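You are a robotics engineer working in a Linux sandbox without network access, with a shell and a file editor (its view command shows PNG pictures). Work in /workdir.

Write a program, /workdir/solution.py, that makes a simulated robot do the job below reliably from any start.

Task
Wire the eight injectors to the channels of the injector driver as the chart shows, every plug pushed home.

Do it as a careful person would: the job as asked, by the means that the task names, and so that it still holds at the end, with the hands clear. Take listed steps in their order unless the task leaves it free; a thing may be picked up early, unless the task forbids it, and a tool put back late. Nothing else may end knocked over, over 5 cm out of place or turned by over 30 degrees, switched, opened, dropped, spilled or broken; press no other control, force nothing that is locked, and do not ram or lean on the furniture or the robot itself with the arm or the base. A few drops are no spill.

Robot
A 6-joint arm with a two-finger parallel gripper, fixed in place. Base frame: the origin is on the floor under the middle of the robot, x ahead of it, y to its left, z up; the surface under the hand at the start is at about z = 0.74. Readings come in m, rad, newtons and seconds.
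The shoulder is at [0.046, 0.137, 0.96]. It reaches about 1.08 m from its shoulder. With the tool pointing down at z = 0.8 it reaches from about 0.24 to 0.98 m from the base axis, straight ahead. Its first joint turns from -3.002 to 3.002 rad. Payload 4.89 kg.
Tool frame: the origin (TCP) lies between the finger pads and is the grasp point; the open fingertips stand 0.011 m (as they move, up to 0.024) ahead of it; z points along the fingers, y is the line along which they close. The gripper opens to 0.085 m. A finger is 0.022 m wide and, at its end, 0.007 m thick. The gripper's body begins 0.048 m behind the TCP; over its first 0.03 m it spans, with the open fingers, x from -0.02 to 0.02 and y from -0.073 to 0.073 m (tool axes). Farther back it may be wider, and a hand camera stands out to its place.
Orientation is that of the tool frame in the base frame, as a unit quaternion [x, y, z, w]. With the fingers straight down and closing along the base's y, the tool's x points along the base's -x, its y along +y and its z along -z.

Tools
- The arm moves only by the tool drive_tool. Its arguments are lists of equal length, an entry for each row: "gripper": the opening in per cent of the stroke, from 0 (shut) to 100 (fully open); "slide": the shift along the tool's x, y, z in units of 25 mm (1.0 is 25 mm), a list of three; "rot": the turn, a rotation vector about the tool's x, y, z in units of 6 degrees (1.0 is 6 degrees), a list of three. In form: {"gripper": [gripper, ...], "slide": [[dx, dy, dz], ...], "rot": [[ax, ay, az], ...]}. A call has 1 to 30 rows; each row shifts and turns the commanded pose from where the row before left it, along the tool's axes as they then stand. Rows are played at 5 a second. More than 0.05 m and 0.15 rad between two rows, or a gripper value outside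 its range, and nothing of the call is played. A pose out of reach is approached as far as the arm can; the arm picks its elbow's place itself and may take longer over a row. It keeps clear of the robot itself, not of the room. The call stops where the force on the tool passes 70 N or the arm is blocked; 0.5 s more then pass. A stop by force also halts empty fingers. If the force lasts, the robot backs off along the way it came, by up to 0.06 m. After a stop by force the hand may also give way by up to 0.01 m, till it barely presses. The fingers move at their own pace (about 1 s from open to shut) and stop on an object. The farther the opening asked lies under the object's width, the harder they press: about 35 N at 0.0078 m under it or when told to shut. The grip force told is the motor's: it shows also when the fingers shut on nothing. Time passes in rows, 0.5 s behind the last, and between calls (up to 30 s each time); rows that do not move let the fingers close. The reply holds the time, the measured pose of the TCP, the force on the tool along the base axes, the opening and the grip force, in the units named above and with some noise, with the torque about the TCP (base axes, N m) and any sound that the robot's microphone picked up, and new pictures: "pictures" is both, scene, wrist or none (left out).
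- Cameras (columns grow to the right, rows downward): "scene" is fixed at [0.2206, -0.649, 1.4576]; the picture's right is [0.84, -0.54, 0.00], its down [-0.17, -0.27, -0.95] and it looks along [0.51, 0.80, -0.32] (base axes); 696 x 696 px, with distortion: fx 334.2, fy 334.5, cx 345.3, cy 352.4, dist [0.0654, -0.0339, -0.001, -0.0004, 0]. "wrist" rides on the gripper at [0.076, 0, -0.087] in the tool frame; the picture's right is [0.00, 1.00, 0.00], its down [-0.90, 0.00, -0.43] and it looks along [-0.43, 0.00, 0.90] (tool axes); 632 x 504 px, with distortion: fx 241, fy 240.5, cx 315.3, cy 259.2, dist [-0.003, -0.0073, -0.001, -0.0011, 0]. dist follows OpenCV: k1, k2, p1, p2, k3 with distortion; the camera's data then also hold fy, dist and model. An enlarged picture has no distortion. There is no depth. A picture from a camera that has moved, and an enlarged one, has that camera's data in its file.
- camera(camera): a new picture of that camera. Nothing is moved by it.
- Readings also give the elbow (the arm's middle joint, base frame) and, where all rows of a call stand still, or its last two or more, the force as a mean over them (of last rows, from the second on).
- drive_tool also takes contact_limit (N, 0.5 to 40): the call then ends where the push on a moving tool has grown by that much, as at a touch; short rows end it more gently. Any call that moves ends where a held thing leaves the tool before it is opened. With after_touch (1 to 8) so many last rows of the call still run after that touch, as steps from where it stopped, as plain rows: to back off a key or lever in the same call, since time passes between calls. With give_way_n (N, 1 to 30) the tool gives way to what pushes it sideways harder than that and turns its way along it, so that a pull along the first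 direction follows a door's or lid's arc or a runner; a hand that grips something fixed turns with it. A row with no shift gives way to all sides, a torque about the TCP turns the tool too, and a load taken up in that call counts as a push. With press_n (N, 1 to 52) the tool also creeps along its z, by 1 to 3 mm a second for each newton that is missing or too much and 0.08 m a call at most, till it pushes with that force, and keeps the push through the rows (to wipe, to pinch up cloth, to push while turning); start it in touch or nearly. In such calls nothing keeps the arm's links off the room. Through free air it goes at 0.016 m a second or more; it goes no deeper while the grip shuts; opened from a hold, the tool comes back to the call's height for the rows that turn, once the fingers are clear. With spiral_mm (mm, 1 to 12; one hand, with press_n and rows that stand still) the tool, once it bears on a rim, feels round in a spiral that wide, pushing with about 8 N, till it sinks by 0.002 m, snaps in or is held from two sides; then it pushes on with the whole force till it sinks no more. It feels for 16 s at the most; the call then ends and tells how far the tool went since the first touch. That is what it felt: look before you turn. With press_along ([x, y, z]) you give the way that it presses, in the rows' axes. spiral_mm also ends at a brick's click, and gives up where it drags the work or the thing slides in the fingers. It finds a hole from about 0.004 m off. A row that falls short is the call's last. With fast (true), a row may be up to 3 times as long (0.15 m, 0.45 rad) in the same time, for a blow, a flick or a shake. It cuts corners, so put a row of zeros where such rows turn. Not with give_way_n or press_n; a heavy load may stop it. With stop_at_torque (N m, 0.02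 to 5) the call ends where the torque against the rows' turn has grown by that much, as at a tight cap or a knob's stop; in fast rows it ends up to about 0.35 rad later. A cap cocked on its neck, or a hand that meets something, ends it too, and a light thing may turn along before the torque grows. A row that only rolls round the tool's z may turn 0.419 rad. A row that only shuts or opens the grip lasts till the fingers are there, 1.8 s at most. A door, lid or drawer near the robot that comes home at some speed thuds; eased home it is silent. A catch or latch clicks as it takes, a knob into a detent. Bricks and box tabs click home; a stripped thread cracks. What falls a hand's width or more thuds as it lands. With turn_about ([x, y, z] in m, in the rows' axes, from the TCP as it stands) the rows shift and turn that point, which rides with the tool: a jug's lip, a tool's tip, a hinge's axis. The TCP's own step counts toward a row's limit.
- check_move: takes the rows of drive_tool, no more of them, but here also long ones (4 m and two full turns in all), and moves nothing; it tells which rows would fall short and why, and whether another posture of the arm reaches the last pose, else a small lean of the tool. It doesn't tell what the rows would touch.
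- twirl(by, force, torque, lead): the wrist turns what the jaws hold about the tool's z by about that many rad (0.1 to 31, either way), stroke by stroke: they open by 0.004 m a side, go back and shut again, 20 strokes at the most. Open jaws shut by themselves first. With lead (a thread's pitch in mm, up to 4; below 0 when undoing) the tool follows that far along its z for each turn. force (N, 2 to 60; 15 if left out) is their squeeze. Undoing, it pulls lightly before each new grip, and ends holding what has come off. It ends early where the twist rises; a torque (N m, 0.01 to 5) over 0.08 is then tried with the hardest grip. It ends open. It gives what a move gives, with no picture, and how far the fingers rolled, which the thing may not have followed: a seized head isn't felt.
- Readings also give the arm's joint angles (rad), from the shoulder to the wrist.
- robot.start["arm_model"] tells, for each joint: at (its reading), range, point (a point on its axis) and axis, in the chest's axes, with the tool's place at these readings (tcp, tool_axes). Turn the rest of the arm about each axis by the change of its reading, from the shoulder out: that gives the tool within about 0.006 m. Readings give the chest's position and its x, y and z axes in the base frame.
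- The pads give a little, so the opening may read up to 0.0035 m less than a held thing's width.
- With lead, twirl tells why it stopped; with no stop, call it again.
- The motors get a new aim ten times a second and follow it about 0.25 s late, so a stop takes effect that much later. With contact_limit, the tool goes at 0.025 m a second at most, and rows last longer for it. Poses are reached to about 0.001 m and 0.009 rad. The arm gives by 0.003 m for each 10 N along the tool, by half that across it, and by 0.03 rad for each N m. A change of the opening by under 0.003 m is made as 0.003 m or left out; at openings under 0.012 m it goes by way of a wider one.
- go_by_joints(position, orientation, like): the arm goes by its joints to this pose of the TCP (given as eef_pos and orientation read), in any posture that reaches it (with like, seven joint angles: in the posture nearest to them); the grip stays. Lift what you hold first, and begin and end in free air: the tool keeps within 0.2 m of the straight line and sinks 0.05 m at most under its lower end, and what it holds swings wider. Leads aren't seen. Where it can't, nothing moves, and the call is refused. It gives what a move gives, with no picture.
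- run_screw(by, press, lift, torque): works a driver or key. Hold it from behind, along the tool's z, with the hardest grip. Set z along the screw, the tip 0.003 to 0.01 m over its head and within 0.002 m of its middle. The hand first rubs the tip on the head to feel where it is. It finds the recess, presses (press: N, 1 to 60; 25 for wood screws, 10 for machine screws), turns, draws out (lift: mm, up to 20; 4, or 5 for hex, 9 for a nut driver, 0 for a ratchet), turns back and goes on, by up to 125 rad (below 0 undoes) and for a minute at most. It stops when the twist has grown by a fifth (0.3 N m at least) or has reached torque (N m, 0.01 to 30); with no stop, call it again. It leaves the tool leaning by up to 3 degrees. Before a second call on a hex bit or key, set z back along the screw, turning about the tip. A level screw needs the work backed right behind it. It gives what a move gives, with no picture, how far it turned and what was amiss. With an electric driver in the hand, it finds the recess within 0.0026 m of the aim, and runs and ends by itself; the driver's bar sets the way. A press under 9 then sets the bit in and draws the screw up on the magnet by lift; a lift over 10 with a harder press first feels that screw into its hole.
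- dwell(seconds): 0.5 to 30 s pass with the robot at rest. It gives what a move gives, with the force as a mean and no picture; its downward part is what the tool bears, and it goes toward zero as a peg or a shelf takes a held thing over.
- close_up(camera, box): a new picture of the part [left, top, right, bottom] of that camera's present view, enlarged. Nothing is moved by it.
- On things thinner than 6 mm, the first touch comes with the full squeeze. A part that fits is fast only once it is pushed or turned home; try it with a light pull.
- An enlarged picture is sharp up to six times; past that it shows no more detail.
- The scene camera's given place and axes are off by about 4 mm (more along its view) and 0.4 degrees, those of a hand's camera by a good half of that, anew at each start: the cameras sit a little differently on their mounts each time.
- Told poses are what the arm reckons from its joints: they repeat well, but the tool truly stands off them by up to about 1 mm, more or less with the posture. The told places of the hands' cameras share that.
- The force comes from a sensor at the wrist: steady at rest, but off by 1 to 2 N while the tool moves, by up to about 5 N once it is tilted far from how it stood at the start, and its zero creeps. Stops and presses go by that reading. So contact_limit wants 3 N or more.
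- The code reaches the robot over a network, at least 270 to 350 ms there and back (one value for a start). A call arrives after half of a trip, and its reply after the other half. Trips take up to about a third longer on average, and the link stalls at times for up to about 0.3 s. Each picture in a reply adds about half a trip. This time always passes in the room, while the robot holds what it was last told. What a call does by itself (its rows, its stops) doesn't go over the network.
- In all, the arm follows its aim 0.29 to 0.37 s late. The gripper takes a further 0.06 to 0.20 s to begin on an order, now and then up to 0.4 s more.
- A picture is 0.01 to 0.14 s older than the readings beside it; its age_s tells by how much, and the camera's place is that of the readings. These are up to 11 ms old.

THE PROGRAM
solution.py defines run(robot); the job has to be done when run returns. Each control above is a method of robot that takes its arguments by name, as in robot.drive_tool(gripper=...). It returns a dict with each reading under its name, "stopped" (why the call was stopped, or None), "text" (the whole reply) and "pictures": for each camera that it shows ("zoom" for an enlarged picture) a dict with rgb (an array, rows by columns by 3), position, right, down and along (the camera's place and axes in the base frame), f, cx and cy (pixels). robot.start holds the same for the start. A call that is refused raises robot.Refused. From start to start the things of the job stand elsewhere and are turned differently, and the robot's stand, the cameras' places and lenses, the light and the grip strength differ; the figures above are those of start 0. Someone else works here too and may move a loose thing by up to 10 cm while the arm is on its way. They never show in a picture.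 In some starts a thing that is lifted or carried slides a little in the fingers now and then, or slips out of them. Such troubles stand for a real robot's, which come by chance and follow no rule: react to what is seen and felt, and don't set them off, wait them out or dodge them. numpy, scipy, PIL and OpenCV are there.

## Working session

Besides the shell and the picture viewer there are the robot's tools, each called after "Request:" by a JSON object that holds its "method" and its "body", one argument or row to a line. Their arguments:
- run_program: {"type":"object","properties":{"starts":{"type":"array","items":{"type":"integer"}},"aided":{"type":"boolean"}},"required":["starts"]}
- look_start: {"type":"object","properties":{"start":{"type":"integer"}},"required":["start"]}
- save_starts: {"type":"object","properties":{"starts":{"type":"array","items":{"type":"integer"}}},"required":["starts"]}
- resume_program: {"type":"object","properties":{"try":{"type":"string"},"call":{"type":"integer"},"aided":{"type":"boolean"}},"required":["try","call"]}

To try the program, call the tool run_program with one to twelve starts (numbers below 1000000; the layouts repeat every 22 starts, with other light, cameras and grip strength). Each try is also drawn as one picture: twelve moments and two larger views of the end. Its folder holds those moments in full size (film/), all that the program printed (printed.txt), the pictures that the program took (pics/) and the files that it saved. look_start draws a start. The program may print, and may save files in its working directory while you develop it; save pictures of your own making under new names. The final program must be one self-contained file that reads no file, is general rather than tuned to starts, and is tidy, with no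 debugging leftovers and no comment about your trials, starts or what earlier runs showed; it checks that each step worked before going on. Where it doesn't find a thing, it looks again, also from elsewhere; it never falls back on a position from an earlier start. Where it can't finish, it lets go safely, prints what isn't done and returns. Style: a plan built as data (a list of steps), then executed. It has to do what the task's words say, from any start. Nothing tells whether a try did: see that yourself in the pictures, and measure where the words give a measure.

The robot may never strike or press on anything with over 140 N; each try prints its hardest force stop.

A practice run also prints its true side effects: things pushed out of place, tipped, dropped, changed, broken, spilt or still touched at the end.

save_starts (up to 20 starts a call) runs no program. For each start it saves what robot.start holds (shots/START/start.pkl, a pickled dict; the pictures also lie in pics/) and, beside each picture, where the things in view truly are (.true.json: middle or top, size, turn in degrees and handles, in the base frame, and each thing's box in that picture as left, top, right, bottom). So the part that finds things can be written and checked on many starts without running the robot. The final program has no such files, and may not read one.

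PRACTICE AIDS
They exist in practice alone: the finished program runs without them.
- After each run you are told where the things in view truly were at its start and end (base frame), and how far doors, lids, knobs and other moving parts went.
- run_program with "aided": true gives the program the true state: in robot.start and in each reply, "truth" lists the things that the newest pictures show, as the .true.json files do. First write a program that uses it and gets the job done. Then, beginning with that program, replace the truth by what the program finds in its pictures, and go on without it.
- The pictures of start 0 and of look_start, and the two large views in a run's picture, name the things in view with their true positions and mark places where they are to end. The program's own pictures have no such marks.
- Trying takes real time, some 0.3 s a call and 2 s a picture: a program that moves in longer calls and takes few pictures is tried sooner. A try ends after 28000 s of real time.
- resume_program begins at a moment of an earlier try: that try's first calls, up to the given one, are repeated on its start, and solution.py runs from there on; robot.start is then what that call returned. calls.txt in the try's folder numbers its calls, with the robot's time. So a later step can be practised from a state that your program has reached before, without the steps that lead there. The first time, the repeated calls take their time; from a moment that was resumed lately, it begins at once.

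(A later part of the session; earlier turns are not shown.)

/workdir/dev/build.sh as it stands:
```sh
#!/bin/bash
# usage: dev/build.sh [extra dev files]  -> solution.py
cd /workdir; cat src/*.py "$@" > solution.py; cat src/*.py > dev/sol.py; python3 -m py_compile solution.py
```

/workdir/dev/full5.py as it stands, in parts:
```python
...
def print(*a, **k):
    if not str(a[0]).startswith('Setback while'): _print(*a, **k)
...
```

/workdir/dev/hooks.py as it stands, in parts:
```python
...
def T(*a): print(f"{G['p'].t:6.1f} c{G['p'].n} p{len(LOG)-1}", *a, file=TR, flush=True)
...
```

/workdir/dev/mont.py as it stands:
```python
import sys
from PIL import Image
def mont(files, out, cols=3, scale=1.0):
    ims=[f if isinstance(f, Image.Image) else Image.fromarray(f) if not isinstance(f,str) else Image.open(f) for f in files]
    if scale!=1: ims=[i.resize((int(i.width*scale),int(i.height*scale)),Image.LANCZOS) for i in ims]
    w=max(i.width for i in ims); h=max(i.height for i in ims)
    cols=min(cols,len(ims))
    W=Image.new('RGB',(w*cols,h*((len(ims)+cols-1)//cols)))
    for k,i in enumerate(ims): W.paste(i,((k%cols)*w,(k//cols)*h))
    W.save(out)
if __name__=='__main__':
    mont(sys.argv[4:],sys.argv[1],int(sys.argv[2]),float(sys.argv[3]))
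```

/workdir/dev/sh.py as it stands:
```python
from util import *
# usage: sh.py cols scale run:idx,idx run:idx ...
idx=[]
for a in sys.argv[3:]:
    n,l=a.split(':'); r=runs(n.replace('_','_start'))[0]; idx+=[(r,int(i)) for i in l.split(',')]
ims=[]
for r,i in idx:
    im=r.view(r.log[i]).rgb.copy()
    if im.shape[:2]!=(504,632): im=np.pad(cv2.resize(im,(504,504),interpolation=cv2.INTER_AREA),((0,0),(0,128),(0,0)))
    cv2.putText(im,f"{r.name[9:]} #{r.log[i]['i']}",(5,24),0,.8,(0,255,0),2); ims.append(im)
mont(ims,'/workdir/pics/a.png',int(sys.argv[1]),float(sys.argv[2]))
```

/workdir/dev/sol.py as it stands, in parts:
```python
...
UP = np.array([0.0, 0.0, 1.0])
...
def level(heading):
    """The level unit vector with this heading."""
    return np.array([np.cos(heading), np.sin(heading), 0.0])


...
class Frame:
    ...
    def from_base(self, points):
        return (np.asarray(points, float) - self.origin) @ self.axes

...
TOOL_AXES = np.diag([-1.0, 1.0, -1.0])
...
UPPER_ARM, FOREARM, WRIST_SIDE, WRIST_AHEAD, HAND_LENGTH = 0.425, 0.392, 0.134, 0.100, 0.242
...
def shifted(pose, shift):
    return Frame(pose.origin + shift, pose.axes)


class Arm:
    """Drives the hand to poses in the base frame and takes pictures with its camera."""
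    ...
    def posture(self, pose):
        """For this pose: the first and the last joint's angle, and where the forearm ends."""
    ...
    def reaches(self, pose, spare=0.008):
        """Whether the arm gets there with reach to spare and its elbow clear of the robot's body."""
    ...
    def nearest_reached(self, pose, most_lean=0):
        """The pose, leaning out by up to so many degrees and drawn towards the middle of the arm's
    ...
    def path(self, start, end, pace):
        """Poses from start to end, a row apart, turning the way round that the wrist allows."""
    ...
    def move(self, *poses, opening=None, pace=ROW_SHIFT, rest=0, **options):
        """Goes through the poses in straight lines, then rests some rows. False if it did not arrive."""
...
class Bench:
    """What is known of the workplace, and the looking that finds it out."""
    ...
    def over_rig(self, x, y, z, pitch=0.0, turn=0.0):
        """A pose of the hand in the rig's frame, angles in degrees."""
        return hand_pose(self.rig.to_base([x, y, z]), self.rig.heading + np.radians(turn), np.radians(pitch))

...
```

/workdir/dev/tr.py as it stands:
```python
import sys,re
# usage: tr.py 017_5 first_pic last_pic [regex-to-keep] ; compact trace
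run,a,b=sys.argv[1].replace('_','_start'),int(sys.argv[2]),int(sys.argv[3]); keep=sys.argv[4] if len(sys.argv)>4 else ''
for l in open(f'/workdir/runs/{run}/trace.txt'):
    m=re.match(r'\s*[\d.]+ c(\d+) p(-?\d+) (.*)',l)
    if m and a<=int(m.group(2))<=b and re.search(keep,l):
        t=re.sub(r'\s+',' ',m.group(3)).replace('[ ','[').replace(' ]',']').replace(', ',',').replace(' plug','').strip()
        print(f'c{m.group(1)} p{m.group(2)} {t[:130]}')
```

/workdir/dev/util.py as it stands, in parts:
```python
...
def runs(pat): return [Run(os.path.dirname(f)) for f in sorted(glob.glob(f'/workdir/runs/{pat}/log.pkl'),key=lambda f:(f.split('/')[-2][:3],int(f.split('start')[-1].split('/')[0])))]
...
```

Request:
{"method": "run_program", "body": {
  "starts": [147,132,133,134,135,136,137,138,139,140,141,142]
}}

```text
start 147: the program ran to its end; ended at 1081 s after 568 calls; force stops 0; side effects: none; picture: runs/030_start147/film.png
truly, at the start (base frame, m): red injector lead middle [0.107, 0.617, 0.743]; red pin plug middle [0.103, 0.504, 0.746], turned -170.0 degrees; red flat plug middle [0.144, 0.513, 0.746], turned -172.0 degrees; blue injector lead middle [0.071, 0.631, 0.745]; blue pin plug middle [0.169, 0.575, 0.747], turned -109.0 degrees; blue flat plug middle [0.181, 0.614, 0.747], turned -110.0 degrees; yellow injector lead middle [0.123, 0.752, 0.743]; yellow pin plug middle [0.196, 0.665, 0.746], turned -129.0 degrees; yellow flat plug middle [0.22, 0.7, 0.746], turned -129.0 degrees; green injector lead middle [0.198, 0.821, 0.743]; green pin plug middle [0.273, 0.735, 0.746], turned -128.0 degrees; green flat plug middle [0.297, 0.77, 0.746], turned -128.0 degrees; white injector lead middle [0.549, 0.129, 0.745];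 white pin plug middle [0.434, 0.124, 0.747], turned 86.0 degrees; white flat plug middle [0.445, 0.164, 0.747], turned 80.0 degrees; orange injector lead middle [0.531, 0.14, 0.744]
truly, at the end (base frame, m): red injector lead middle [0.337, 0.386, 0.837]; red pin plug middle [0.3, 0.482, 0.77], turned -45.0 degrees; red flat plug middle [0.491, 0.414, 0.887], turned -45.0 degrees; blue injector lead middle [0.459, 0.298, 0.804]; blue pin plug middle [0.462, 0.32, 0.77], turned -45.0 degrees; blue flat plug middle [0.524, 0.381, 0.886], turned -45.0 degrees; yellow injector lead middle [0.216, 0.497, 0.843]; yellow pin plug middle [0.267, 0.515, 0.77], turned -45.0 degrees; yellow flat plug middle [0.329, 0.576, 0.886], turned -45.0 degrees; green injector lead middle [0.183, 0.53, 0.843]; green pin plug middle [0.235, 0.547, 0.77], turned -45.0 degrees; green flat plug middle [0.296, 0.609, 0.886], turned -45.0 degrees; white injector lead middle [0.35, 0.36, 0.841]; white pin plug middle [0.397, 0.385, 0.77], turned -45.0 degrees; white flat plug middle [0.426, 0.479, 0.886], turned -44.0 degrees; orange injector lead middle [0.376, 0.337, 0.846]
All eight injectors are wired as the chart shows.
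snaps; 16; pops; 0; thuds; 0

start 132: the program ran to its end; ended at 966 s after 492 calls; force stops 0; side effects: none; picture: runs/030_start132/film.png
truly, at the start (base frame, m): red injector lead middle [0.367, 0.504, 0.743]; red pin plug middle [0.399, 0.395, 0.746], turned -153.0 degrees; red flat plug middle [0.435, 0.417, 0.746], turned -153.0 degrees; blue injector lead middle [0.358, 0.68, 0.743]; blue pin plug middle [0.396, 0.573, 0.746], turned -150.0 degrees; blue flat plug middle [0.431, 0.597, 0.747], turned -150.0 degrees; yellow injector lead middle [0.413, 0.672, 0.744]; yellow pin plug middle [0.494, 0.592, 0.746], turned -124.0 degrees; yellow flat plug middle [0.515, 0.629, 0.746], turned -124.0 degrees; green injector lead middle [0.469, 0.769, 0.743]; green pin plug middle [0.533, 0.675, 0.746], turned -135.0 degrees; green flat plug middle [0.561, 0.707, 0.746], turned -135.0 degrees; white injector lead middle [0.775, -0.03, 0.743]; white pin plug middle [0.718, 0.069, 0.746], turned 19.0 degrees; white flat plug middle [0.759, 0.08, 0.746], turned 19.0 degrees; orange injector lead middle [0.809, 0.075, 0.743]
truly, at the end (base frame, m): red injector lead middle [0.741, 0.23, 0.803]; red pin plug middle [0.745, 0.249, 0.77], turned -45.0 degrees; red flat plug middle [0.807, 0.31, 0.886], turned -45.0 degrees; blue injector lead middle [0.463, 0.463, 0.834]; blue pin plug middle [0.518, 0.477, 0.77], turned -45.0 degrees; blue flat plug middle [0.579, 0.538, 0.887], turned -45.0 degrees; yellow injector lead middle [0.52, 0.427, 0.837]; yellow pin plug middle [0.55, 0.444, 0.77], turned -45.0 degrees; yellow flat plug middle [0.612, 0.505, 0.886], turned -45.0 degrees; green injector lead middle [0.624, 0.313,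 0.838]; green pin plug middle [0.583, 0.411, 0.77], turned -45.0 degrees; green flat plug middle [0.774, 0.343, 0.886], turned -45.0 degrees; white injector lead middle [0.569, 0.358, 0.85]; white pin plug middle [0.615, 0.379, 0.77], turned -45.0 degrees; white flat plug middle [0.644, 0.473, 0.886], turned -45.0 degrees; orange injector lead middle [0.617, 0.316, 0.844]
All eight injectors are wired as the chart shows.
snaps; 16; pops; 0; thuds; 0

start 133: the program ran to its end; ended at 1093 s after 541 calls; force stops 0; side effects: none; picture: runs/030_start133/film.png
truly, at the start (base frame, m): red injector lead middle [0.274, 0.429, 0.743]; red pin plug middle [0.331, 0.331, 0.746], turned -139.0 degrees; red flat plug middle [0.361, 0.361, 0.746], turned -139.0 degrees; blue injector lead middle [0.255, 0.585, 0.743]; blue pin plug middle [0.338, 0.507, 0.746], turned -123.0 degrees; blue flat plug middle [0.358, 0.544, 0.746], turned -123.0 degrees; yellow injector lead middle [0.324, 0.681, 0.744]; yellow pin plug middle [0.379, 0.58, 0.746], turned -142.0 degrees; yellow flat plug middle [0.408, 0.611, 0.746], turned -141.0 degrees; green injector lead middle [0.374, 0.708, 0.744]; green pin plug middle [0.457, 0.633, 0.746], turned -124.0 degrees; green flat plug middle [0.477, 0.665, 0.746], turned -122.0 degrees; white injector lead middle [0.673, 0.021, 0.743]; white pin plug middle [0.595, 0.104, 0.746], turned 33.0 degrees; white flat plug middle [0.632, 0.124, 0.746], turned 33.0 degrees; orange injector lead middle [0.767, 0.059, 0.743]
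truly, at the end (base frame, m): red injector lead middle [0.641, 0.187, 0.806]; red pin plug middle [0.639, 0.213, 0.77], turned -45.0 degrees; red flat plug middle [0.701, 0.275, 0.886], turned -45.0 degrees; blue injector lead middle [0.516, 0.281, 0.841]; blue pin plug middle [0.477, 0.376, 0.77], turned -45.0 degrees; blue flat plug middle [0.668, 0.308, 0.886], turned -45.0 degrees; yellow injector lead middle [0.356, 0.431, 0.833]; yellow pin plug middle [0.411, 0.441, 0.77], turned -45.0 degrees; yellow flat plug middle [0.473, 0.503, 0.886], turned -45.0 degrees; green injector lead middle [0.412, 0.393, 0.833]; green pin plug middle [0.444, 0.409, 0.77], turned -45.0 degrees; green flat plug middle [0.506, 0.47, 0.886], turned -45.0 degrees; white injector lead middle [0.466, 0.321, 0.851]; white pin plug middle [0.509, 0.344, 0.77], turned -45.0 degrees; white flat plug middle [0.538, 0.437, 0.886], turned -44.0 degrees; orange injector lead middle [0.508, 0.282, 0.846]
All eight injectors are wired as the chart shows.
snaps; 16; pops; 0; thuds; 0

start 134: the program ran to its end; ended at 1052 s after 552 calls; force stops 0; side effects: none; picture: runs/030_start134/film.png
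truly, at the start (base frame, m): red injector lead middle [0.314, 0.39, 0.743]; red pin plug middle [0.402, 0.318, 0.746], turned -119.0 degrees; red flat plug middle [0.419, 0.356, 0.746], turned -119.0 degrees; blue injector lead middle [0.397, 0.479, 0.743]; blue pin plug middle [0.452, 0.38, 0.746], turned -140.0 degrees; blue flat plug middle [0.482, 0.409, 0.746], turned -140.0 degrees; yellow injector lead middle [0.444, 0.658, 0.743]; yellow pin plug middle [0.479, 0.55, 0.746], turned -151.0 degrees; yellow flat plug middle [0.515, 0.573, 0.746], turned -151.0 degrees; green injector lead middle [0.508, 0.723, 0.743]; green pin plug middle [0.543, 0.615, 0.746], turned -151.0 degrees; green flat plug middle [0.579, 0.638, 0.746], turned -151.0 degrees; white injector lead middle [0.758, 0.046, 0.743]; white pin plug middle [0.668, 0.115, 0.746], turned 42.0 degrees; white flat plug middle [0.701, 0.141, 0.746], turned 42.0 degrees; orange injector lead middle [0.875, 0.031, 0.743]
truly, at the end (base frame, m): red injector lead middle [0.74, 0.16, 0.804]; red pin plug middle [0.745, 0.178, 0.77], turned -45.0 degrees; red flat plug middle [0.807, 0.239, 0.887], turned -45.0 degrees; blue injector lead middle [0.624, 0.244, 0.839]; blue pin plug middle [0.583, 0.341, 0.77], turned -45.0 degrees; blue flat plug middle [0.774, 0.272, 0.885], turned -45.0 degrees; yellow injector lead middle [0.462, 0.398, 0.829]; yellow pin plug middle [0.518, 0.406, 0.77], turned -45.0 degrees; yellow flat plug middle [0.579, 0.468, 0.886], turned -45.0 degrees; green injector lead middle [0.519, 0.359, 0.828]; green pin plug middle [0.55, 0.373, 0.77], turned -45.0 degrees; green flat plug middle [0.612, 0.435, 0.886], turned -45.0 degrees; white injector lead middle [0.562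, 0.295, 0.853]; white pin plug middle [0.615, 0.308, 0.77], turned -45.0 degrees; white flat plug middle [0.644, 0.402, 0.886], turned -45.0 degrees; orange injector lead middle [0.633, 0.221, 0.846]
All eight injectors are wired as the chart shows.
snaps; 16; pops; 0; thuds; 1; chan E p27: the arm did not arrive: stopped in row 2: the held; chan C p129: the arm did not arrive: stopped in row 2: the held; chan C p144: the arm did not arrive: stopped in row 6: the held

start 135: the program ran to its end; ended at 1243 s after 608 calls; force stops 0; side effects: none; picture: runs/030_start135/film.png
truly, at the start (base frame, m): red injector lead middle [0.366, 0.379, 0.744]; red pin plug middle [0.449, 0.298, 0.746], turned -103.0 degrees; red flat plug middle [0.455, 0.34, 0.746], turned -103.0 degrees; blue injector lead middle [0.28, 0.456, 0.743]; blue pin plug middle [0.342, 0.36, 0.746], turned -137.0 degrees; blue flat plug middle [0.37, 0.391, 0.746], turned -137.0 degrees; yellow injector lead middle [0.389, 0.623, 0.743]; yellow pin plug middle [0.432, 0.518, 0.746], turned -147.0 degrees; yellow flat plug middle [0.466, 0.544, 0.746], turned -147.0 degrees; green injector lead middle [0.482, 0.71, 0.743]; green pin plug middle [0.498, 0.598, 0.746], turned -161.0 degrees; green flat plug middle [0.537, 0.614, 0.746], turned -161.0 degrees; white injector lead middle [0.686, -0.046, 0.743]; white pin plug middle [0.617, 0.045, 0.746], turned 26.0 degrees; white flat plug middle [0.656, 0.061, 0.746], turned 26.0 degrees; orange injector lead middle [0.835, -0.052, 0.743]
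truly, at the end (base frame, m): red injector lead middle [0.718, 0.091, 0.837]; red pin plug middle [0.71, 0.143, 0.77], turned -45.0 degrees; red flat plug middle [0.772, 0.204, 0.886], turned 135.0 degrees; blue injector lead middle [0.589, 0.208, 0.84]; blue pin plug middle [0.547, 0.305, 0.77], turned -45.0 degrees; blue flat plug middle [0.739, 0.237, 0.887], turned -45.0 degrees; yellow injector lead middle [0.463, 0.319, 0.834]; yellow pin plug middle [0.515, 0.338, 0.77], turned -45.0 degrees; yellow flat plug middle [0.576, 0.399, 0.886], turned -44.0 degrees; green injector lead middle [0.426, 0.368, 0.835]; green pin plug middle [0.482, 0.37, 0.77], turned -45.0 degrees; green flat plug middle [0.544, 0.432, 0.886], turned -45.0 degrees; white injector lead middle [0.527, 0.26, 0.853]; white pin plug middle [0.58, 0.273, 0.77], turned -45.0 degrees; white flat plug middle [0.609, 0.367, 0.886], turned -45.0 degrees; orange injector lead middle [0.583, 0.21, 0.845]
All eight injectors are wired as the chart shows.
snaps; 17; pops; 1; thuds; 0; inje G p112: the flat plug does not come to lie within reach

start 136: the program ran to its end; ended at 1064 s after 519 calls; force stops 0; side effects: none; picture: runs/030_start136/film.png
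truly, at the start (base frame, m): red injector lead middle [0.253, 0.358, 0.743]; red pin plug middle [0.356, 0.312, 0.746], turned -103.0 degrees; red flat plug middle [0.363, 0.353, 0.746], turned -104.0 degrees; blue injector lead middle [0.312, 0.543, 0.743]; blue pin plug middle [0.383, 0.454, 0.746], turned -131.0 degrees; blue flat plug middle [0.408, 0.488, 0.746], turned -131.0 degrees; yellow injector lead middle [0.347, 0.631, 0.743]; yellow pin plug middle [0.417, 0.544, 0.746], turned -133.0 degrees; yellow flat plug middle [0.436, 0.567, 0.746], turned -135.0 degrees; green injector lead middle [0.376, 0.696, 0.743]; green pin plug middle [0.468, 0.631, 0.746], turned -116.0 degrees; green flat plug middle [0.483, 0.667, 0.746], turned -115.0 degrees; white injector lead middle [0.817, -0.019, 0.744]; white pin plug middle [0.704, 0.003, 0.746], turned 70.0 degrees; white flat plug middle [0.724, 0.036, 0.746], turned 70.0 degrees; orange injector lead middle [0.708, 0.031, 0.747]
truly, at the end (base frame, m): red injector lead middle [0.673, 0.155, 0.806]; red pin plug middle [0.675, 0.178, 0.77], turned -45.0 degrees; red flat plug middle [0.736, 0.239, 0.887], turned -45.0 degrees; blue injector lead middle [0.555, 0.239, 0.828]; blue pin plug middle [0.512, 0.341, 0.77], turned -45.0 degrees; blue flat plug middle [0.704, 0.272, 0.886], turned -45.0 degrees; yellow injector lead middle [0.429, 0.352, 0.836]; yellow pin plug middle [0.479, 0.373, 0.77], turned -45.0 degrees; yellow flat plug middle [0.541, 0.435, 0.886], turned -45.0 degrees; green injector lead middle [0.396, 0.388, 0.843]; green pin plug middle [0.447, 0.406, 0.77], turned -45.0 degrees; green flat plug middle [0.508, 0.467, 0.886], turned -45.0 degrees; white injector lead middle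 [0.653, 0.209, 0.834]; white pin plug middle [0.642, 0.211, 0.77], turned 148.0 degrees; white flat plug middle [0.671, 0.305, 0.886], turned -45.0 degrees; orange injector lead middle [0.493, 0.289, 0.846]
All eight injectors are wired as the chart shows.
snaps; 16; pops; 0; thuds; 0

start 137: the program ran to its end; ended at 937 s after 474 calls; force stops 0; side effects: none; picture: runs/030_start137/film.png
truly, at the start (base frame, m): red injector lead middle [0.24, 0.454, 0.743]; red pin plug middle [0.261, 0.341, 0.746], turned -160.0 degrees; red flat plug middle [0.299, 0.362, 0.746], turned -159.0 degrees; blue injector lead middle [0.248, 0.546, 0.743]; blue pin plug middle [0.321, 0.464, 0.746], turned -130.0 degrees; blue flat plug middle [0.337, 0.481, 0.746], turned -132.0 degrees; yellow injector lead middle [0.336, 0.62, 0.743]; yellow pin plug middle [0.402, 0.525, 0.746], turned -139.0 degrees; yellow flat plug middle [0.424, 0.559, 0.746], turned -133.0 degrees; green injector lead middle [0.379, 0.69, 0.743]; green pin plug middle [0.452, 0.606, 0.746], turned -130.0 degrees; green flat plug middle [0.474, 0.633, 0.746], turned -127.0 degrees; white injector lead middle [0.703, -0.097, 0.743]; white pin plug middle [0.649, 0.003, 0.746], turned 18.0 degrees; white flat plug middle [0.69, 0.013, 0.746], turned 18.0 degrees; orange injector lead middle [0.739, 0.009, 0.743]
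truly, at the end (base frame, m): red injector lead middle [0.679, 0.151, 0.804]; red pin plug middle [0.674, 0.178, 0.77], turned -45.0 degrees; red flat plug middle [0.736, 0.24, 0.886], turned -45.0 degrees; blue injector lead middle [0.551, 0.241, 0.838]; blue pin plug middle [0.512, 0.341, 0.77], turned -45.0 degrees; blue flat plug middle [0.704, 0.272, 0.886], turned -45.0 degrees; yellow injector lead middle [0.43, 0.352, 0.844]; yellow pin plug middle [0.479, 0.373, 0.77], turned -45.0 degrees; yellow flat plug middle [0.541, 0.435, 0.886], turned -45.0 degrees; green injector lead middle [0.391, 0.399, 0.829]; green pin plug middle [0.447, 0.406, 0.77], turned -45.0 degrees; green flat plug middle [0.509, 0.467, 0.886], turned -45.0 degrees; white injector lead middle [0.512, 0.277, 0.851]; white pin plug middle [0.544, 0.308, 0.77], turned -45.0 degrees; white flat plug middle [0.574, 0.402, 0.886], turned -45.0 degrees; orange injector lead middle [0.571, 0.243, 0.847]
All eight injectors are wired as the chart shows.
snaps; 16; pops; 0; thuds; 0

start 138: the program ran to its end; ended at 915 s after 477 calls; force stops 0; side effects: none; picture: runs/030_start138/film.png
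truly, at the start (base frame, m): red injector lead middle [0.226, 0.431, 0.743]; red pin plug middle [0.335, 0.399, 0.746], turned -96.0 degrees; red flat plug middle [0.336, 0.441, 0.746], turned -96.0 degrees; blue injector lead middle [0.272, 0.666, 0.743]; blue pin plug middle [0.339, 0.574, 0.746], turned -133.0 degrees; blue flat plug middle [0.366, 0.607, 0.746], turned -133.0 degrees; yellow injector lead middle [0.359, 0.7, 0.743]; yellow pin plug middle [0.426, 0.608, 0.746], turned -133.0 degrees; yellow flat plug middle [0.453, 0.641, 0.746], turned -133.0 degrees; green injector lead middle [0.413, 0.795, 0.743]; green pin plug middle [0.476, 0.701, 0.746], turned -135.0 degrees; green flat plug middle [0.504, 0.732, 0.746], turned -135.0 degrees; white injector lead middle [0.693, 0.16, 0.743]; white pin plug middle [0.604, 0.213, 0.746], turned 67.0 degrees; white flat plug middle [0.623, 0.25, 0.746], turned 66.0 degrees; orange injector lead middle [0.795, 0.15, 0.743]
truly, at the end (base frame, m): red injector lead middle [0.679, 0.221, 0.804]; red pin plug middle [0.674, 0.249, 0.77], turned -45.0 degrees; red flat plug middle [0.736, 0.31, 0.886], turned -45.0 degrees; blue injector lead middle [0.557, 0.31, 0.829]; blue pin plug middle [0.512, 0.411, 0.77], turned -45.0 degrees; blue flat plug middle [0.703, 0.343, 0.886], turned -45.0 degrees; yellow injector lead middle [0.454, 0.428, 0.84]; yellow pin plug middle [0.479, 0.444, 0.77], turned -45.0 degrees; yellow flat plug middle [0.541, 0.506, 0.886], turned -45.0 degrees; green injector lead middle [0.393, 0.461, 0.834]; green pin plug middle [0.447, 0.477, 0.77], turned -45.0 degrees; green flat plug middle [0.508, 0.538, 0.887], turned -45.0 degrees; white injector lead middle [0.521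, 0.367, 0.824]; white pin plug middle [0.577, 0.346, 0.77], turned -45.0 degrees; white flat plug middle [0.606, 0.44, 0.886], turned -43.0 degrees; orange injector lead middle [0.49, 0.365, 0.849]
All eight injectors are wired as the chart shows.
snaps; 16; pops; 0; thuds; 0

start 139: the program ran to its end; ended at 3459 s after 1681 calls; force stops 0; side effects: none; picture: runs/030_start139/film.png
truly, at the start (base frame, m): red injector lead middle [0.283, 0.34, 0.743]; red pin plug middle [0.363, 0.259, 0.746], turned -125.0 degrees; red flat plug middle [0.384, 0.295, 0.746], turned -125.0 degrees; blue injector lead middle [0.347, 0.515, 0.744]; blue pin plug middle [0.375, 0.402, 0.746], turned -158.0 degrees; blue flat plug middle [0.392, 0.42, 0.747], turned -167.0 degrees; yellow injector lead middle [0.399, 0.517, 0.744]; yellow pin plug middle [0.465, 0.425, 0.746], turned -135.0 degrees; yellow flat plug middle [0.492, 0.457, 0.746], turned -134.0 degrees; green injector lead middle [0.448, 0.617, 0.743]; green pin plug middle [0.494, 0.514, 0.746], turned -145.0 degrees; green flat plug middle [0.527, 0.54, 0.746], turned -145.0 degrees; white injector lead middle [0.708, -0.145, 0.743]; white pin plug middle [0.625, -0.067, 0.746], turned 36.0 degrees; white flat plug middle [0.661, -0.044, 0.746], turned 36.0 degrees; orange injector lead middle [0.779, -0.005, 0.743]
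truly, at the end (base frame, m): red injector lead middle [0.587, 0.137, 0.837]; red pin plug middle [0.547, 0.235, 0.77], turned -45.0 degrees; red flat plug middle [0.739, 0.166, 0.886], turned -45.0 degrees; blue injector lead middle [0.481, 0.264, 0.822]; blue pin plug middle [0.515, 0.267, 0.77], turned -45.0 degrees; blue flat plug middle [0.576, 0.329, 0.885], turned -46.0 degrees; yellow injector lead middle [0.363, 0.252, 0.762]; yellow pin plug middle [0.482, 0.3, 0.77], turned -83.0 degrees; yellow flat plug middle [0.365, 0.31, 0.749], turned 127.0 degrees; green injector lead middle [0.705, 0.048, 0.804]; green pin plug middle [0.71, 0.072, 0.77], turned -45.0 degrees; green flat plug middle [0.771, 0.134, 0.886], turned -45.0 degrees; white injector lead middle [0.636, 0.076, 0.843]; white pin plug middle [0.677, 0.105, 0.77], turned -45.0 degrees; white flat plug middle [0.707, 0.198, 0.886], turned -45.0 degrees; orange injector lead middle [0.524, 0.189, 0.85]
Could not plug that lead into injector 1.
Could not plug that lead into injector 1.
Not done: A-1
snaps; 26; pops; 11; thuds; 2; chan D p10: the arm did not arrive: stopped in row 6: the held; chan H p151: the plug slipped out of the fingers; chan B p225: the arm did not arrive: stopped in row 5: the held; inje B p255: the fingers do not get at the blue flat plug

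start 140: the program ran to its end; ended at 961 s after 497 calls; force stops 0; side effects: none; picture: runs/030_start140/film.png
truly, at the start (base frame, m): red injector lead middle [0.441, 0.352, 0.743]; red pin plug middle [0.457, 0.248, 0.746], turned -174.0 degrees; red flat plug middle [0.498, 0.255, 0.746], turned -174.0 degrees; blue injector lead middle [0.396, 0.505, 0.743]; blue pin plug middle [0.446, 0.403, 0.746], turned -143.0 degrees; blue flat plug middle [0.478, 0.431, 0.746], turned -143.0 degrees; yellow injector lead middle [0.471, 0.519, 0.743]; yellow pin plug middle [0.535, 0.425, 0.746], turned -135.0 degrees; yellow flat plug middle [0.563, 0.457, 0.746], turned -135.0 degrees; green injector lead middle [0.533, 0.586, 0.743]; green pin plug middle [0.591, 0.488, 0.746], turned -139.0 degrees; green flat plug middle [0.621, 0.518, 0.746], turned -139.0 degrees; white injector lead middle [0.81, -0.004, 0.743]; white pin plug middle [0.696, 0.004, 0.746], turned 75.0 degrees; white flat plug middle [0.71, 0.044, 0.746], turned 75.0 degrees; orange injector lead middle [0.882, -0.127, 0.743]
truly, at the end (base frame, m): red injector lead middle [0.79, 0.045, 0.797]; red pin plug middle [0.781, 0.072, 0.77], turned -45.0 degrees; red flat plug middle [0.842, 0.133, 0.886], turned -45.0 degrees; blue injector lead middle [0.658, 0.14, 0.84]; blue pin plug middle [0.618, 0.235, 0.77], turned -45.0 degrees; blue flat plug middle [0.81, 0.166, 0.886], turned -45.0 degrees; yellow injector lead middle [0.533, 0.252, 0.842]; yellow pin plug middle [0.585, 0.267, 0.77], turned -45.0 degrees; yellow flat plug middle [0.647, 0.329, 0.886], turned -45.0 degrees; green injector lead middle [0.504, 0.279, 0.845]; green pin plug middle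 [0.553, 0.3, 0.77], turned -45.0 degrees; green flat plug middle [0.614, 0.361, 0.886], turned -45.0 degrees; white injector lead middle [0.604, 0.182, 0.85]; white pin plug middle [0.65, 0.202, 0.77], turned -45.0 degrees; white flat plug middle [0.68, 0.296, 0.886], turned -44.0 degrees; orange injector lead middle [0.651, 0.141, 0.846]
All eight injectors are wired as the chart shows.
snaps; 16; pops; 0; thuds; 0

start 141: the program ran to its end; ended at 905 s after 481 calls; force stops 0; side effects: none; picture: runs/030_start141/film.png
truly, at the start (base frame, m): red injector lead middle [0.428, 0.502, 0.743]; red pin plug middle [0.477, 0.4, 0.746], turned -144.0 degrees; red flat plug middle [0.509, 0.427, 0.746], turned -144.0 degrees; blue injector lead middle [0.45, 0.568, 0.743]; blue pin plug middle [0.514, 0.475, 0.746], turned -135.0 degrees; blue flat plug middle [0.542, 0.506, 0.746], turned -135.0 degrees; yellow injector lead middle [0.492, 0.63, 0.743]; yellow pin plug middle [0.563, 0.541, 0.746], turned -130.0 degrees; yellow flat plug middle [0.588, 0.575, 0.746], turned -130.0 degrees; green injector lead middle [0.541, 0.691, 0.743]; green pin plug middle [0.612, 0.602, 0.746], turned -131.0 degrees; green flat plug middle [0.637, 0.636, 0.746], turned -131.0 degrees; white injector lead middle [0.837, -0.026, 0.743]; white pin plug middle [0.787, 0.076, 0.746], turned 15.0 degrees; white flat plug middle [0.828, 0.084, 0.746], turned 15.0 degrees; orange injector lead middle [0.975, 0.021, 0.743]
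truly, at the end (base frame, m): red injector lead middle [0.824, 0.155, 0.802]; red pin plug middle [0.816, 0.178, 0.77], turned -45.0 degrees; red flat plug middle [0.878, 0.24, 0.886], turned -45.0 degrees; blue injector lead middle [0.693, 0.242, 0.838]; blue pin plug middle [0.653, 0.341, 0.77], turned -45.0 degrees; blue flat plug middle [0.844, 0.271, 0.887], turned -45.0 degrees; yellow injector lead middle [0.567, 0.359, 0.841]; yellow pin plug middle [0.62, 0.373, 0.77], turned -45.0 degrees; yellow flat plug middle [0.682, 0.435, 0.886], turned -45.0 degrees; green injector lead middle [0.538, 0.386, 0.844]; green pin plug middle [0.588, 0.406, 0.77], turned -45.0 degrees; green flat plug middle [0.65, 0.468, 0.886], turned -45.0 degrees; white injector lead middle [0.642, 0.285, 0.851]; white pin plug middle [0.686, 0.308, 0.77], turned -45.0 degrees; white flat plug middle [0.715, 0.402, 0.886], turned -44.0 degrees; orange injector lead middle [0.691, 0.243, 0.845]
All eight injectors are wired as the chart shows.
snaps; 16; pops; 0; thuds; 0

start 142: the program ran to its end; ended at 518 s after 301 calls; force stops 0; side effects: none; picture: runs/030_start142/film.png
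truly, at the start (base frame, m): red injector lead middle [0.555, -0.06, 0.744]; red pin plug middle [0.46, -0.109, 0.746], turned 116.0 degrees; red flat plug middle [0.481, -0.145, 0.746], turned 116.0 degrees; blue injector lead middle [0.582, 0.035, 0.743]; blue pin plug middle [0.494, -0.036, 0.746], turned 140.0 degrees; blue flat plug middle [0.528, -0.061, 0.746], turned 140.0 degrees; yellow injector lead middle [0.733, -0.02, 0.743]; yellow pin plug middle [0.68, -0.121, 0.746], turned 163.0 degrees; yellow flat plug middle [0.721, -0.13, 0.746], turned 163.0 degrees; green injector lead middle [0.746, -0.253, 0.743]; green pin plug middle [0.712, -0.361, 0.746], turned 173.0 degrees; green flat plug middle [0.754, -0.363, 0.746], turned 173.0 degrees; white injector lead middle [0.173, -0.413, 0.743]; white pin plug middle [0.209, -0.306, 0.746], turned -29.0 degrees; white flat plug middle [0.244, -0.329, 0.746], turned -29.0 degrees; orange injector lead middle [0.15, -0.524, 0.743]
truly, at the end (base frame, m): red injector lead middle [0.067, -0.559, 0.745]; red pin plug middle [0.051, -0.453, 0.751], turned 180.0 degrees; red flat plug middle [0.114, -0.457, 0.746], turned -174.0 degrees; blue injector lead middle [0.582, 0.036, 0.743]; blue pin plug middle [0.494, -0.036, 0.746], turned 140.0 degrees; blue flat plug middle [0.528, -0.061, 0.746], turned 140.0 degrees; yellow injector lead middle [0.733, -0.02, 0.743]; yellow pin plug middle [0.68, -0.121, 0.746], turned 163.0 degrees; yellow flat plug middle [0.721, -0.13, 0.746], turned 163.0 degrees; green injector lead middle [0.746, -0.253, 0.743]; green pin plug middle [0.712, -0.361, 0.746], turned 173.0 degrees; green flat plug middle [0.754, -0.363, 0.746], turned 173.0 degrees; white injector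 lead middle [0.421, -0.223, 0.847]; white pin plug middle [0.45, -0.262, 0.77], turned -135.0 degrees; white flat plug middle [0.544, -0.291, 0.886], turned -135.0 degrees; orange injector lead middle [0.398, -0.243, 0.849]
Could not plug a lead into channel H.
Could not plug a lead into channel H.
Could not take the hand clear.
Not done: A-1, B-2, C-7, H-8
snaps; 8; pops; 0; thuds; 1; chan H p103: the arm did not arrive: it fell short; chan H p104: the arm did not arrive: it fell short; chan H p105: the arm did not arrive: it fell short; chan H p106: the arm did not arrive: it fell short
```

```bash
cd /workdir; python3 dev/tr.py 030_142 90 108 | cut -c1-200 | head -60; grep -n "" runs/030_start142/calls.txt | sed -n 225,245p
```

```text
c237 p90 saw yellow flat EDGE [107,-189,8] 81 0.0
c238 p91 saw yellow flat EDGE [36,-196,8] 20 0.0
c241 p93 saw blue pin [42,-204,6] 2 0.0
c242 p94 saw blue flat [18,-202,6] 179 0.0
c245 p96 saw blue flat [-100,220,6] -86 0.94
c246 p97 saw blue pin [-141,217,6] -85 0.85
c247 p98 trace blue [0.296 0.041] touches
c248 p99 saw red flat [-72,127,6] -107 0.84
c249 p100 saw red pin [-112,141,6] -109 0.82
c250 p101 trace red [inf inf] touches
c250 p101 chose red pin hoist
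c252 p102 lane [[-90.0,-241.0],[-100.0,-481.0]]
c254 p103 saw red pin [-112,141,6] -107 0.91
c257 p103 grip red pin True [-110,147,29] -107 13.3
c259 p103 mv climb [-109,208,210] -107 F [0.1,0.7,-0.4] w 13.0
c260 p103 mv hoist_and_lay [-109,209,529] -107 F [-0.3,0.7,0.1] w 13.0
c262 p103 mv hoist_and_lay [-127,-339,469] 70 F [0.1,0.6,-0.8] w 13.0 it fell short
c262 p103 SETBACK the arm did not arrive: it fell short
c264 p104 mv lay_down [-131,-460,485] 70 F [0.1,0.4,-0.3] w 13.0 it fell short
c265 p104 mv let_go [-131,-460,484] 70 F [-0.1,0.2,-0.1] w 31.0 heard: thud
c266 p104 mv let_go [-131,-460,486] 70 F [0.1,0.3,-0.2] w 31.0 it fell short
c266 p104 STEP_channel H
c267 p104 mv view_from [-131,-460,486] 70 F [0.1,0.4,-0.4] w 85.3 it fell short
c267 p104 SETBACK the arm did not arrive: it fell short
c268 p105 STEP_channel H
c269 p105 mv view_from [-131,-460,486] 70 F [-0.0,0.6,-0.3] w 85.3 it fell short
c269 p105 SETBACK the arm did not arrive: it fell short
c270 p106 STEP_channel H
c271 p106 mv view_from [-131,-460,486] 70 F [0.1,0.4,-0.4] w 85.3 it fell short
c271 p106 SETBACK the arm did not arrive: it fell short
c272 p107 STEP_channel H
c273 p107 mv view_from [-131,-460,486] 70 F [0.1,0.5,-0.1] w 85.3 it fell short
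c273 p107 SETBACK the arm did not arrive: it fell short
c274 p108 STEP_channel H
c275 p108 mv view_from [-131,-460,486] 70 F [0.2,0.4,-0.3] w 85.3 it fell short
c275 p108 SETBACK the arm did not arrive: it fell short
225:225 417.0 s drive_tool
226:226 418.5 s drive_tool
227:227 419.9 s drive_tool
228:228 420.1 s close_up
229:229 422.4 s drive_tool
230:230 422.7 s close_up
231:231 423.2 s close_up
232:232 423.8 s close_up
233:233 424.3 s close_up
234:234 426.7 s drive_tool
235:235 427.0 s close_up
236:236 427.5 s close_up
237:237 428.1 s close_up
238:238 428.6 s close_up
239:239 431.2 s drive_tool
240:240 431.5 s close_up
241:241 432.0 s close_up
242:242 432.6 s close_up
243:243 436.7 s drive_tool
244:244 437.0 s close_up
245:245 437.5 s close_up
```

```bash
cd /workdir && grep -E 'STEP|grip |chose|SETBACK|RAKED|heard: (thud|pop)|stopped' runs/030_start139/trace.txt | sed -E 's/^ *[0-9.]+ c[0-9]+ //; s/stopped in row [0-9]+: the force on the tool changed.*/TOUCH/; s/; the commanded.*//; s/ plug / /; s/  +/ /g' | awk -F'[p ]' '$2>=140' | cut -c1-125 | grep -v "mv grip" | head -170
```

```text
p149 chose red pin hoist
p151 grip red pin True [-126, 225, 30] -80 12.9
p151 mv climb [-126, 228, 92] -80 F [0.5, -0.4, -0.6] w 0.0 stopped in row 2: the held thing left the tool
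p151 SETBACK the slipped out of the fingers
p152 STEP plug_channel H
p175 chose green pin hoist
p178 grip green pin True [149, 312, 30] -99 12.9
p180 STEP plug_injector H
p186 grip green flat True [-209, -443, 29] -118 16.8
p188 STEP plug_channel C
p200 chose red pin draw
p202 grip red pin True [-128, 223, 29] -79 13.3
p204 STEP plug_injector C
p211 grip red flat True [-79, 211, 30] 42 17.2
p213 STEP plug_channel B
p222 chose yellow flat hoist
p225 grip yellow flat True [107, 269, 30] -88 17.2
p225 mv hoist_and_lay [107, 273, 159] -88 F [-0.4, -0.7, -1.0] w 0.0 heard: thud stopped in row 5: the held thing left the to
p225 SETBACK the arm did not arrive: stopped in row 5: the held thing left the tool
p226 STEP plug_channel B
p235 chose blue pin hoist
p237 grip blue pin False [-11, 320, 53] -112 21.8
p237 grip blue nose False [-15, 304, 54] -112 21.8
p237 grip blue cord True [3, 351, 25] -112 2.7
p242 grip blue pin True [-76, 161, 30] -88 14.8
p247 grip blue pin True [-85, 188, 29] 5 12.9
p249 STEP plug_injector B
p255 grip blue flat False [-103, 403, 55] 78 21.8
p255 grip blue nose False [-100, 420, 54] 78 21.5
p255 grip blue cord False [-111, 368, 50] 78 8.2
p255 RAKED blue flat plug
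p255 SETBACK the fingers do not get at the blue flat plug
p256 STEP plug_injector B
p262 grip blue flat True [-106, 399, 30] 78 16.8
p264 STEP plug_channel A
p268 chose yellow pin hoist
p270 grip yellow pin False [28, 305, 54] -64 22.2
p270 grip yellow nose True [36, 288, 30] -64 13.3
p277 grip yellow pin True [-107, 258, 29] -69 13.3
p279 STEP plug_injector A
p286 grip yellow flat False [-176, 426, 54] 108 26.1
p286 grip yellow nose False [-182, 441, 54] 108 26.1
p286 grip yellow cord True [-166, 394, 25] 107 5.9
p293 grip yellow flat True [-70, 248, 30] -5 13.3
p300 grip yellow flat True [-105, 275, 29] 19 13.3
p301 grip yellow pin True [-22, 161, 48] 0 12.9
p301 mv draw_out [-49, 161, 49] 0 F [2.5, -0.6, 0.0] w 12.9 heard: pop 
p303 SETBACK the flat does not come to lie within reach
p304 STEP plug_injector A
p311 grip yellow flat False [-114, 424, 54] 81 26.1
p311 grip yellow nose False [-111, 440, 54] 81 26.1
p311 grip yellow cord False [-120, 390, 50] 81 8.2
p311 RAKED yellow flat plug
p311 SETBACK the fingers do not get at the yellow flat plug
p312 STEP plug_injector A
p319 grip yellow flat False [-117, 419, 54] 78 26.1
p319 grip yellow nose False [-113, 434, 54] 78 26.1
p319 grip yellow cord True [-124, 386, 25] 78 5.5
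p326 grip yellow flat True [-67, 256, 29] -2 13.3
p327 grip yellow pin True [-21, 161, 48] 0 12.9
p327 mv draw_out [-49, 161, 48] 0 F [1.8, -0.7, -0.2] w 12.9 heard: pop 
p336 grip yellow flat False [-97, 423, 54] 72 26.1
p336 grip yellow nose False [-92, 438, 54] 72 26.1
p336 grip yellow cord True [-107, 392, 26] 72 5.9
p336 SETBACK the flat does not come to lie within reach
p337 STEP plug_injector A
p344 grip yellow flat True [-67, 255, 29] -3 13.3
p351 grip yellow flat True [-119, 293, 29] 33 13.3
p352 grip yellow pin True [-21, 161, 48] 0 13.3
p352 mv draw_out [-49, 161, 48] 0 F [0.9, 0.8, -0.9] w 13.3 heard: pop 
p361 grip yellow flat False [-83, 405, 55] 57 26.1
p361 grip yellow nose False [-76, 419, 54] 57 26.1
p361 grip yellow cord True [-102, 377, 25] 57 2.3
p361 SETBACK the flat does not come to lie within reach
p362 STEP plug_injector A
p369 grip yellow flat True [-47, 253, 29] -8 13.3
p376 grip yellow flat True [-89, 250, 29] -5 13.3
p377 grip yellow pin True [-21, 161, 47] 0 13.3
p377 mv draw_out [-49, 162, 47] 0 F [0.8, 0.4, -0.4] w 13.3 heard: pop 
p386 grip yellow flat True [-85, 394, 29] 55 13.3
p386 SETBACK the flat does not come to lie within reach
p387 STEP plug_injector A
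p394 grip yellow flat True [-92, 251, 29] -9 13.3
p401 grip yellow flat True [-91, 249, 29] -10 13.3
p402 grip yellow pin True [-21, 161, 48] 0 13.3
p402 mv draw_out [-49, 161, 48] 0 F [0.6, 0.3, 0.7] w 13.3 heard: pop 
p411 grip yellow flat True [-86, 386, 30] 61 13.3
p411 SETBACK the flat does not come to lie within reach
p412 STEP plug_channel D
p412 STEP plug_injector D
p412 STEP plug_channel E
p412 STEP plug_injector E
p412 STEP plug_channel F
p412 STEP plug_injector F
p412 STEP plug_channel G
p412 STEP plug_injector G
p412 STEP plug_channel H
p412 STEP plug_injector H
p412 STEP plug_channel C
p412 STEP plug_injector C
p412 STEP plug_channel B
p412 STEP plug_injector B
p412 STEP plug_channel A
p412 STEP plug_injector A
p419 grip yellow flat True [-90, 251, 29] -8 13.3
p426 grip yellow flat True [-93, 248, 29] -9 13.3
p427 grip yellow pin True [-21, 161, 48] 0 13.3
p427 mv draw_out [-49, 161, 48] 0 F [0.0, 0.6, 0.6] w 13.3 heard: pop 
p436 grip yellow flat True [-85, 385, 30] 55 13.3
p436 SETBACK the flat does not come to lie within reach
p437 STEP plug_injector A
p444 grip yellow flat True [-90, 251, 29] -6 13.3
p451 grip yellow flat True [-91, 249, 29] -9 12.9
p452 grip yellow pin True [-21, 161, 48] 0 13.3
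p452 mv draw_out [-49, 161, 48] 0 F [0.3, -0.4, 0.5] w 12.9 heard: pop 
p461 grip yellow flat True [-85, 385, 29] 60 13.3
p461 SETBACK the flat does not come to lie within reach
p462 STEP plug_injector A
p469 grip yellow flat True [-88, 249, 29] -4 13.3
p476 grip yellow flat True [-91, 250, 29] -8 12.9
p477 grip yellow pin True [-21, 161, 48] 0 13.3
p477 mv draw_out [-49, 161, 47] 0 F [0.5, -0.2, -0.8] w 13.3 heard: pop 
p486 grip yellow flat True [-85, 390, 29] 56 13.3
p486 SETBACK the flat does not come to lie within reach
p487 STEP plug_injector A
p494 grip yellow flat True [-92, 253, 29] -7 13.3
p501 grip yellow flat True [-90, 248, 29] -6 13.3
p502 grip yellow pin True [-21, 161, 48] 0 13.3
p502 mv draw_out [-49, 161, 48] 0 F [0.8, -1.1, 0.6] w 13.3 heard: pop 
p511 grip yellow flat True [-87, 393, 30] 58 12.9
p511 SETBACK the flat does not come to lie within reach
p512 STEP plug_injector A
p519 grip yellow flat True [-91, 251, 29] -5 13.3
p526 grip yellow flat True [-90, 249, 29] -8 12.9
p527 grip yellow pin True [-22, 161, 48] 0 13.3
p527 mv draw_out [-49, 161, 48] 0 F [1.3, -0.1, 1.1] w 13.3 heard: pop 
p536 grip yellow flat True [-89, 394, 29] 58 13.3
p536 SETBACK the flat does not come to lie within reach
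p537 STEP plug_injector A
p544 grip yellow flat True [-91, 250, 29] -6 13.3
p551 grip yellow flat True [-90, 249, 29] -9 13.3
p552 grip yellow pin True [-21, 161, 48] 0 12.9
p552 mv draw_out [-49, 161, 48] 0 F [0.8, -0.7, 0.4] w 12.9 heard: pop 
p561 grip yellow flat True [-88, 392, 29] 56 13.3
p561 SETBACK the flat does not come to lie within reach
p562 STEP withdraw
```

```bash
cd /workdir/dev && python3 sh.py 4 0.6 030_142:104,-1 030_139:286,311,293,386,393,394 && echo ok; cd ..; cat runs/030_start142/printed.txt | head; ls runs/030_start142 | head; python3 - <<'EOF'
import sys; sys.path.insert(0,'/workdir/dev')
from util import *
r=runs('030_start142')[0]; print(r.rig.origin, np.degrees(r.rig.heading))
st=pickle.load(open('/workdir/shots/10/start.pkl','rb'))
print(st['arm_model']['range'], st['joint angles'])
class Rb: start=st
arm=Arm(Rb); b=Bench(arm); b.rig=r.rig
for p in [(-109,209,529,-107),(-185,456,530,70),(-185,200,530,70),(-185,0,530,70),(-185,-200,530,70),(-185,-456,530,70),(-127,-339,469,70),(-131,-460,486,70)]:
    pose=b.over_rig(*(np.array(p[:3])/1e3),6,p[3]); n=arm.nearest_reached(pose,60)
    base,tw,fe=arm.posture(pose); reach=np.linalg.norm(fe)
    bend = np.arccos(min(1,(UPPER_ARM ** 2 + reach ** 2 - FOREARM ** 2) / (2 * UPPER_ARM * reach))); lb = bend - np.arctan2(fe @ level(base), fe[2])
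    print(p, pose.origin.round(2), 'base %.0f twist %.0f reach %.2f lean %.2f'%(np.degrees(base),np.degrees(tw),reach,lb), arm.reaches(pose), (b.rig.from_base(n.origin)*1e3).round(), np.degrees(np.arccos(n.axes[2,2])).round())
EOF
```

```text
ok
Could not plug a lead into channel H.
Could not plug a lead into channel H.
Could not take the hand clear.
Not done: A-1, B-2, C-7, H-8
snaps; 8; pops; 0; thuds; 1; chan H p103: the arm did not arrive: it fell short; chan H p104: the arm did not arrive: it fell short; chan H p105: the arm did not arrive: it fell short; chan H p106: the arm did not arrive: it fell short
calls.txt
film
film.png
log.pkl
pics
printed.txt
solution.py
trace.txt
[ 0.4419 -0.2863  0.74  ] -45.127177384188265
[[-2.96706, 2.96706], [-1.65806, 1.95477], [0.0, 0.0], [0.03491, 2.86234], [-1.15192, 4.76475], [-2.96706, 2.96706], [-3.05433, 3.05433]] [-0.339, 0.169, 0.0, 1.689, 1.859, 1.571, -0.339]
(-109, 209, 529, -107) [ 0.51 -0.06  1.27] base -22 twist 130 reach 0.66 lean 0.02 True [-109.  209.  529.] 6.0
(-185, 456, 530, 70) [0.63 0.17 1.27] base 2 twist -23 reach 0.71 lean -0.20 True [-185.  456.  530.] 6.0
(-185, 200, 530, 70) [ 0.45 -0.01  1.27] base -25 twist -50 reach 0.60 lean 0.29 True [-185.  200.  530.] 6.0
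(-185, 0, 530, 70) [ 0.31 -0.16  1.27] base -64 twist -89 reach 0.57 lean 0.49 False [-55.  31. 393.] 6.0
(-185, -200, 530, 70) [ 0.17 -0.3   1.27] base -99 twist -124 reach 0.59 lean 0.40 False [ -79. -249.  400.] 6.0
(-185, -456, 530, 70) [-0.01 -0.48  1.27] base -117 twist -142 reach 0.68 lean -0.02 True [-185. -456.  530.] 6.0
(-127, -339, 469, 70) [ 0.11 -0.44  1.21] base -104 twist -129 reach 0.59 lean 0.14 True [-127. -339.  469.] 6.0
(-131, -460, 486, 70) [ 0.02 -0.52  1.23] base -111 twist -136 reach 0.66 lean -0.08 True [-131. -460.  486.] 6.0
```

View /workdir/pics/a.png

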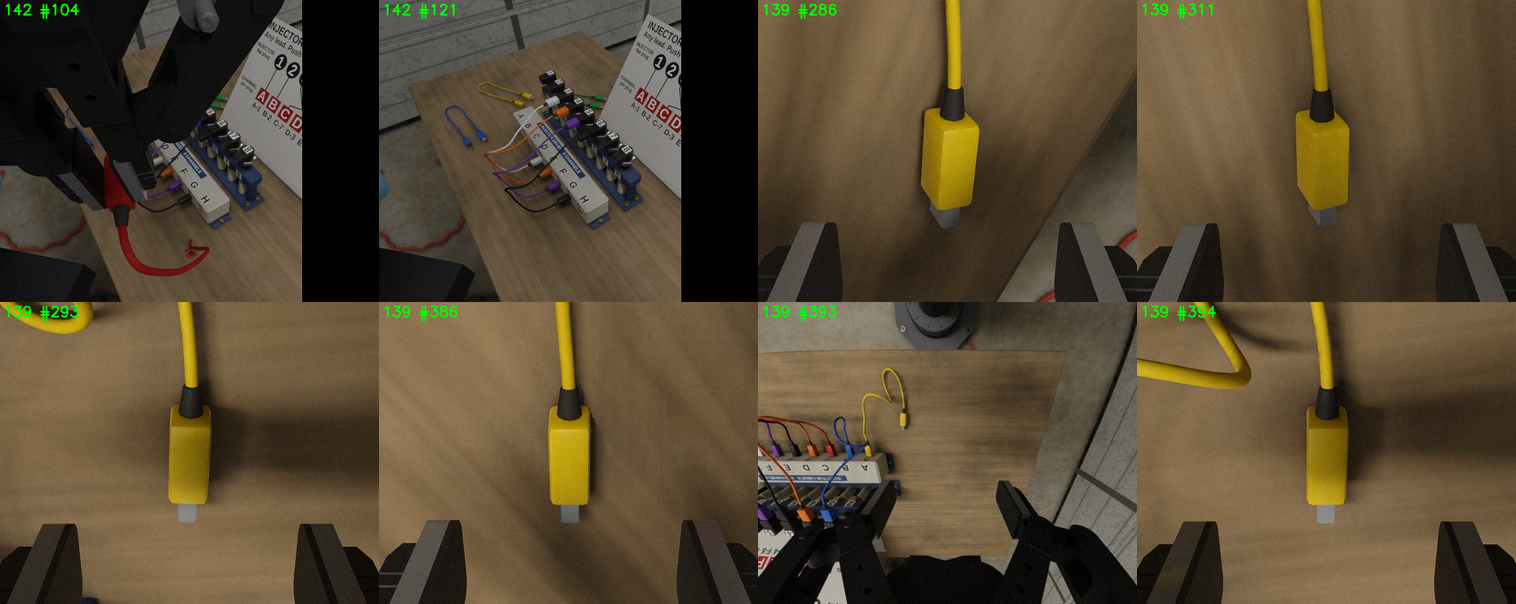

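```bash
cd /workdir && cat > dev/exp_short.py <<'EOF'

def experiment(job):
    arm, b, hand = job.arm, job.bench, job.hand; arm.opening = 0
    T('scene cam', D['start']['pictures']['scene']['position'])
    def say(): T(arm.reading['text'].replace('\n', ' | ')[:900])
    poses = [b.over_rig(-0.185, y, 0.53, 6, 70) for y in (0.456, -0.456)]
    arm.move(*poses, pace=0.03); say()
    arm.move(b.over_rig(-0.08, -0.456, 0.44, 6, 70), pace=0.03); say()
    for d in np.r_[np.eye(3), -np.eye(3)]:
        r = arm.robot.check_move(gripper=[0]*4, slide=[(TOOL_AXES @ (d @ arm.pose.axes)).tolist()]*4, rot=[[0, 0, 0]]*4); T(d, r['text'].replace('\n', ' | ')[:500])
    arm.move(shifted(arm.aim, -0.1*UP), pace=0.03); say()
EOF
cp dev/full5.py dev/full6.py; python3 - <<'EOF'
import glob,os
print(os.path.exists('/workdir/shots/142/start.pkl'))
EOF
```

```text
False
```

Request:
{"method": "save_starts", "body": {
  "starts": [142]
}}

```text
shots/142: start.pkl, pics/000_scene.true.json, pics/000_wrist.true.json
```

```bash
cd /workdir && python3 dev/mkresume.py 030_142 260 "dict(D='white',E='orange',F='purple',G='black')" "experiment(job)" && dev/build.sh dev/hooks.py dev/full5.py dev/exp_short.py dev/resume.py
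```

```text
(no output)
```

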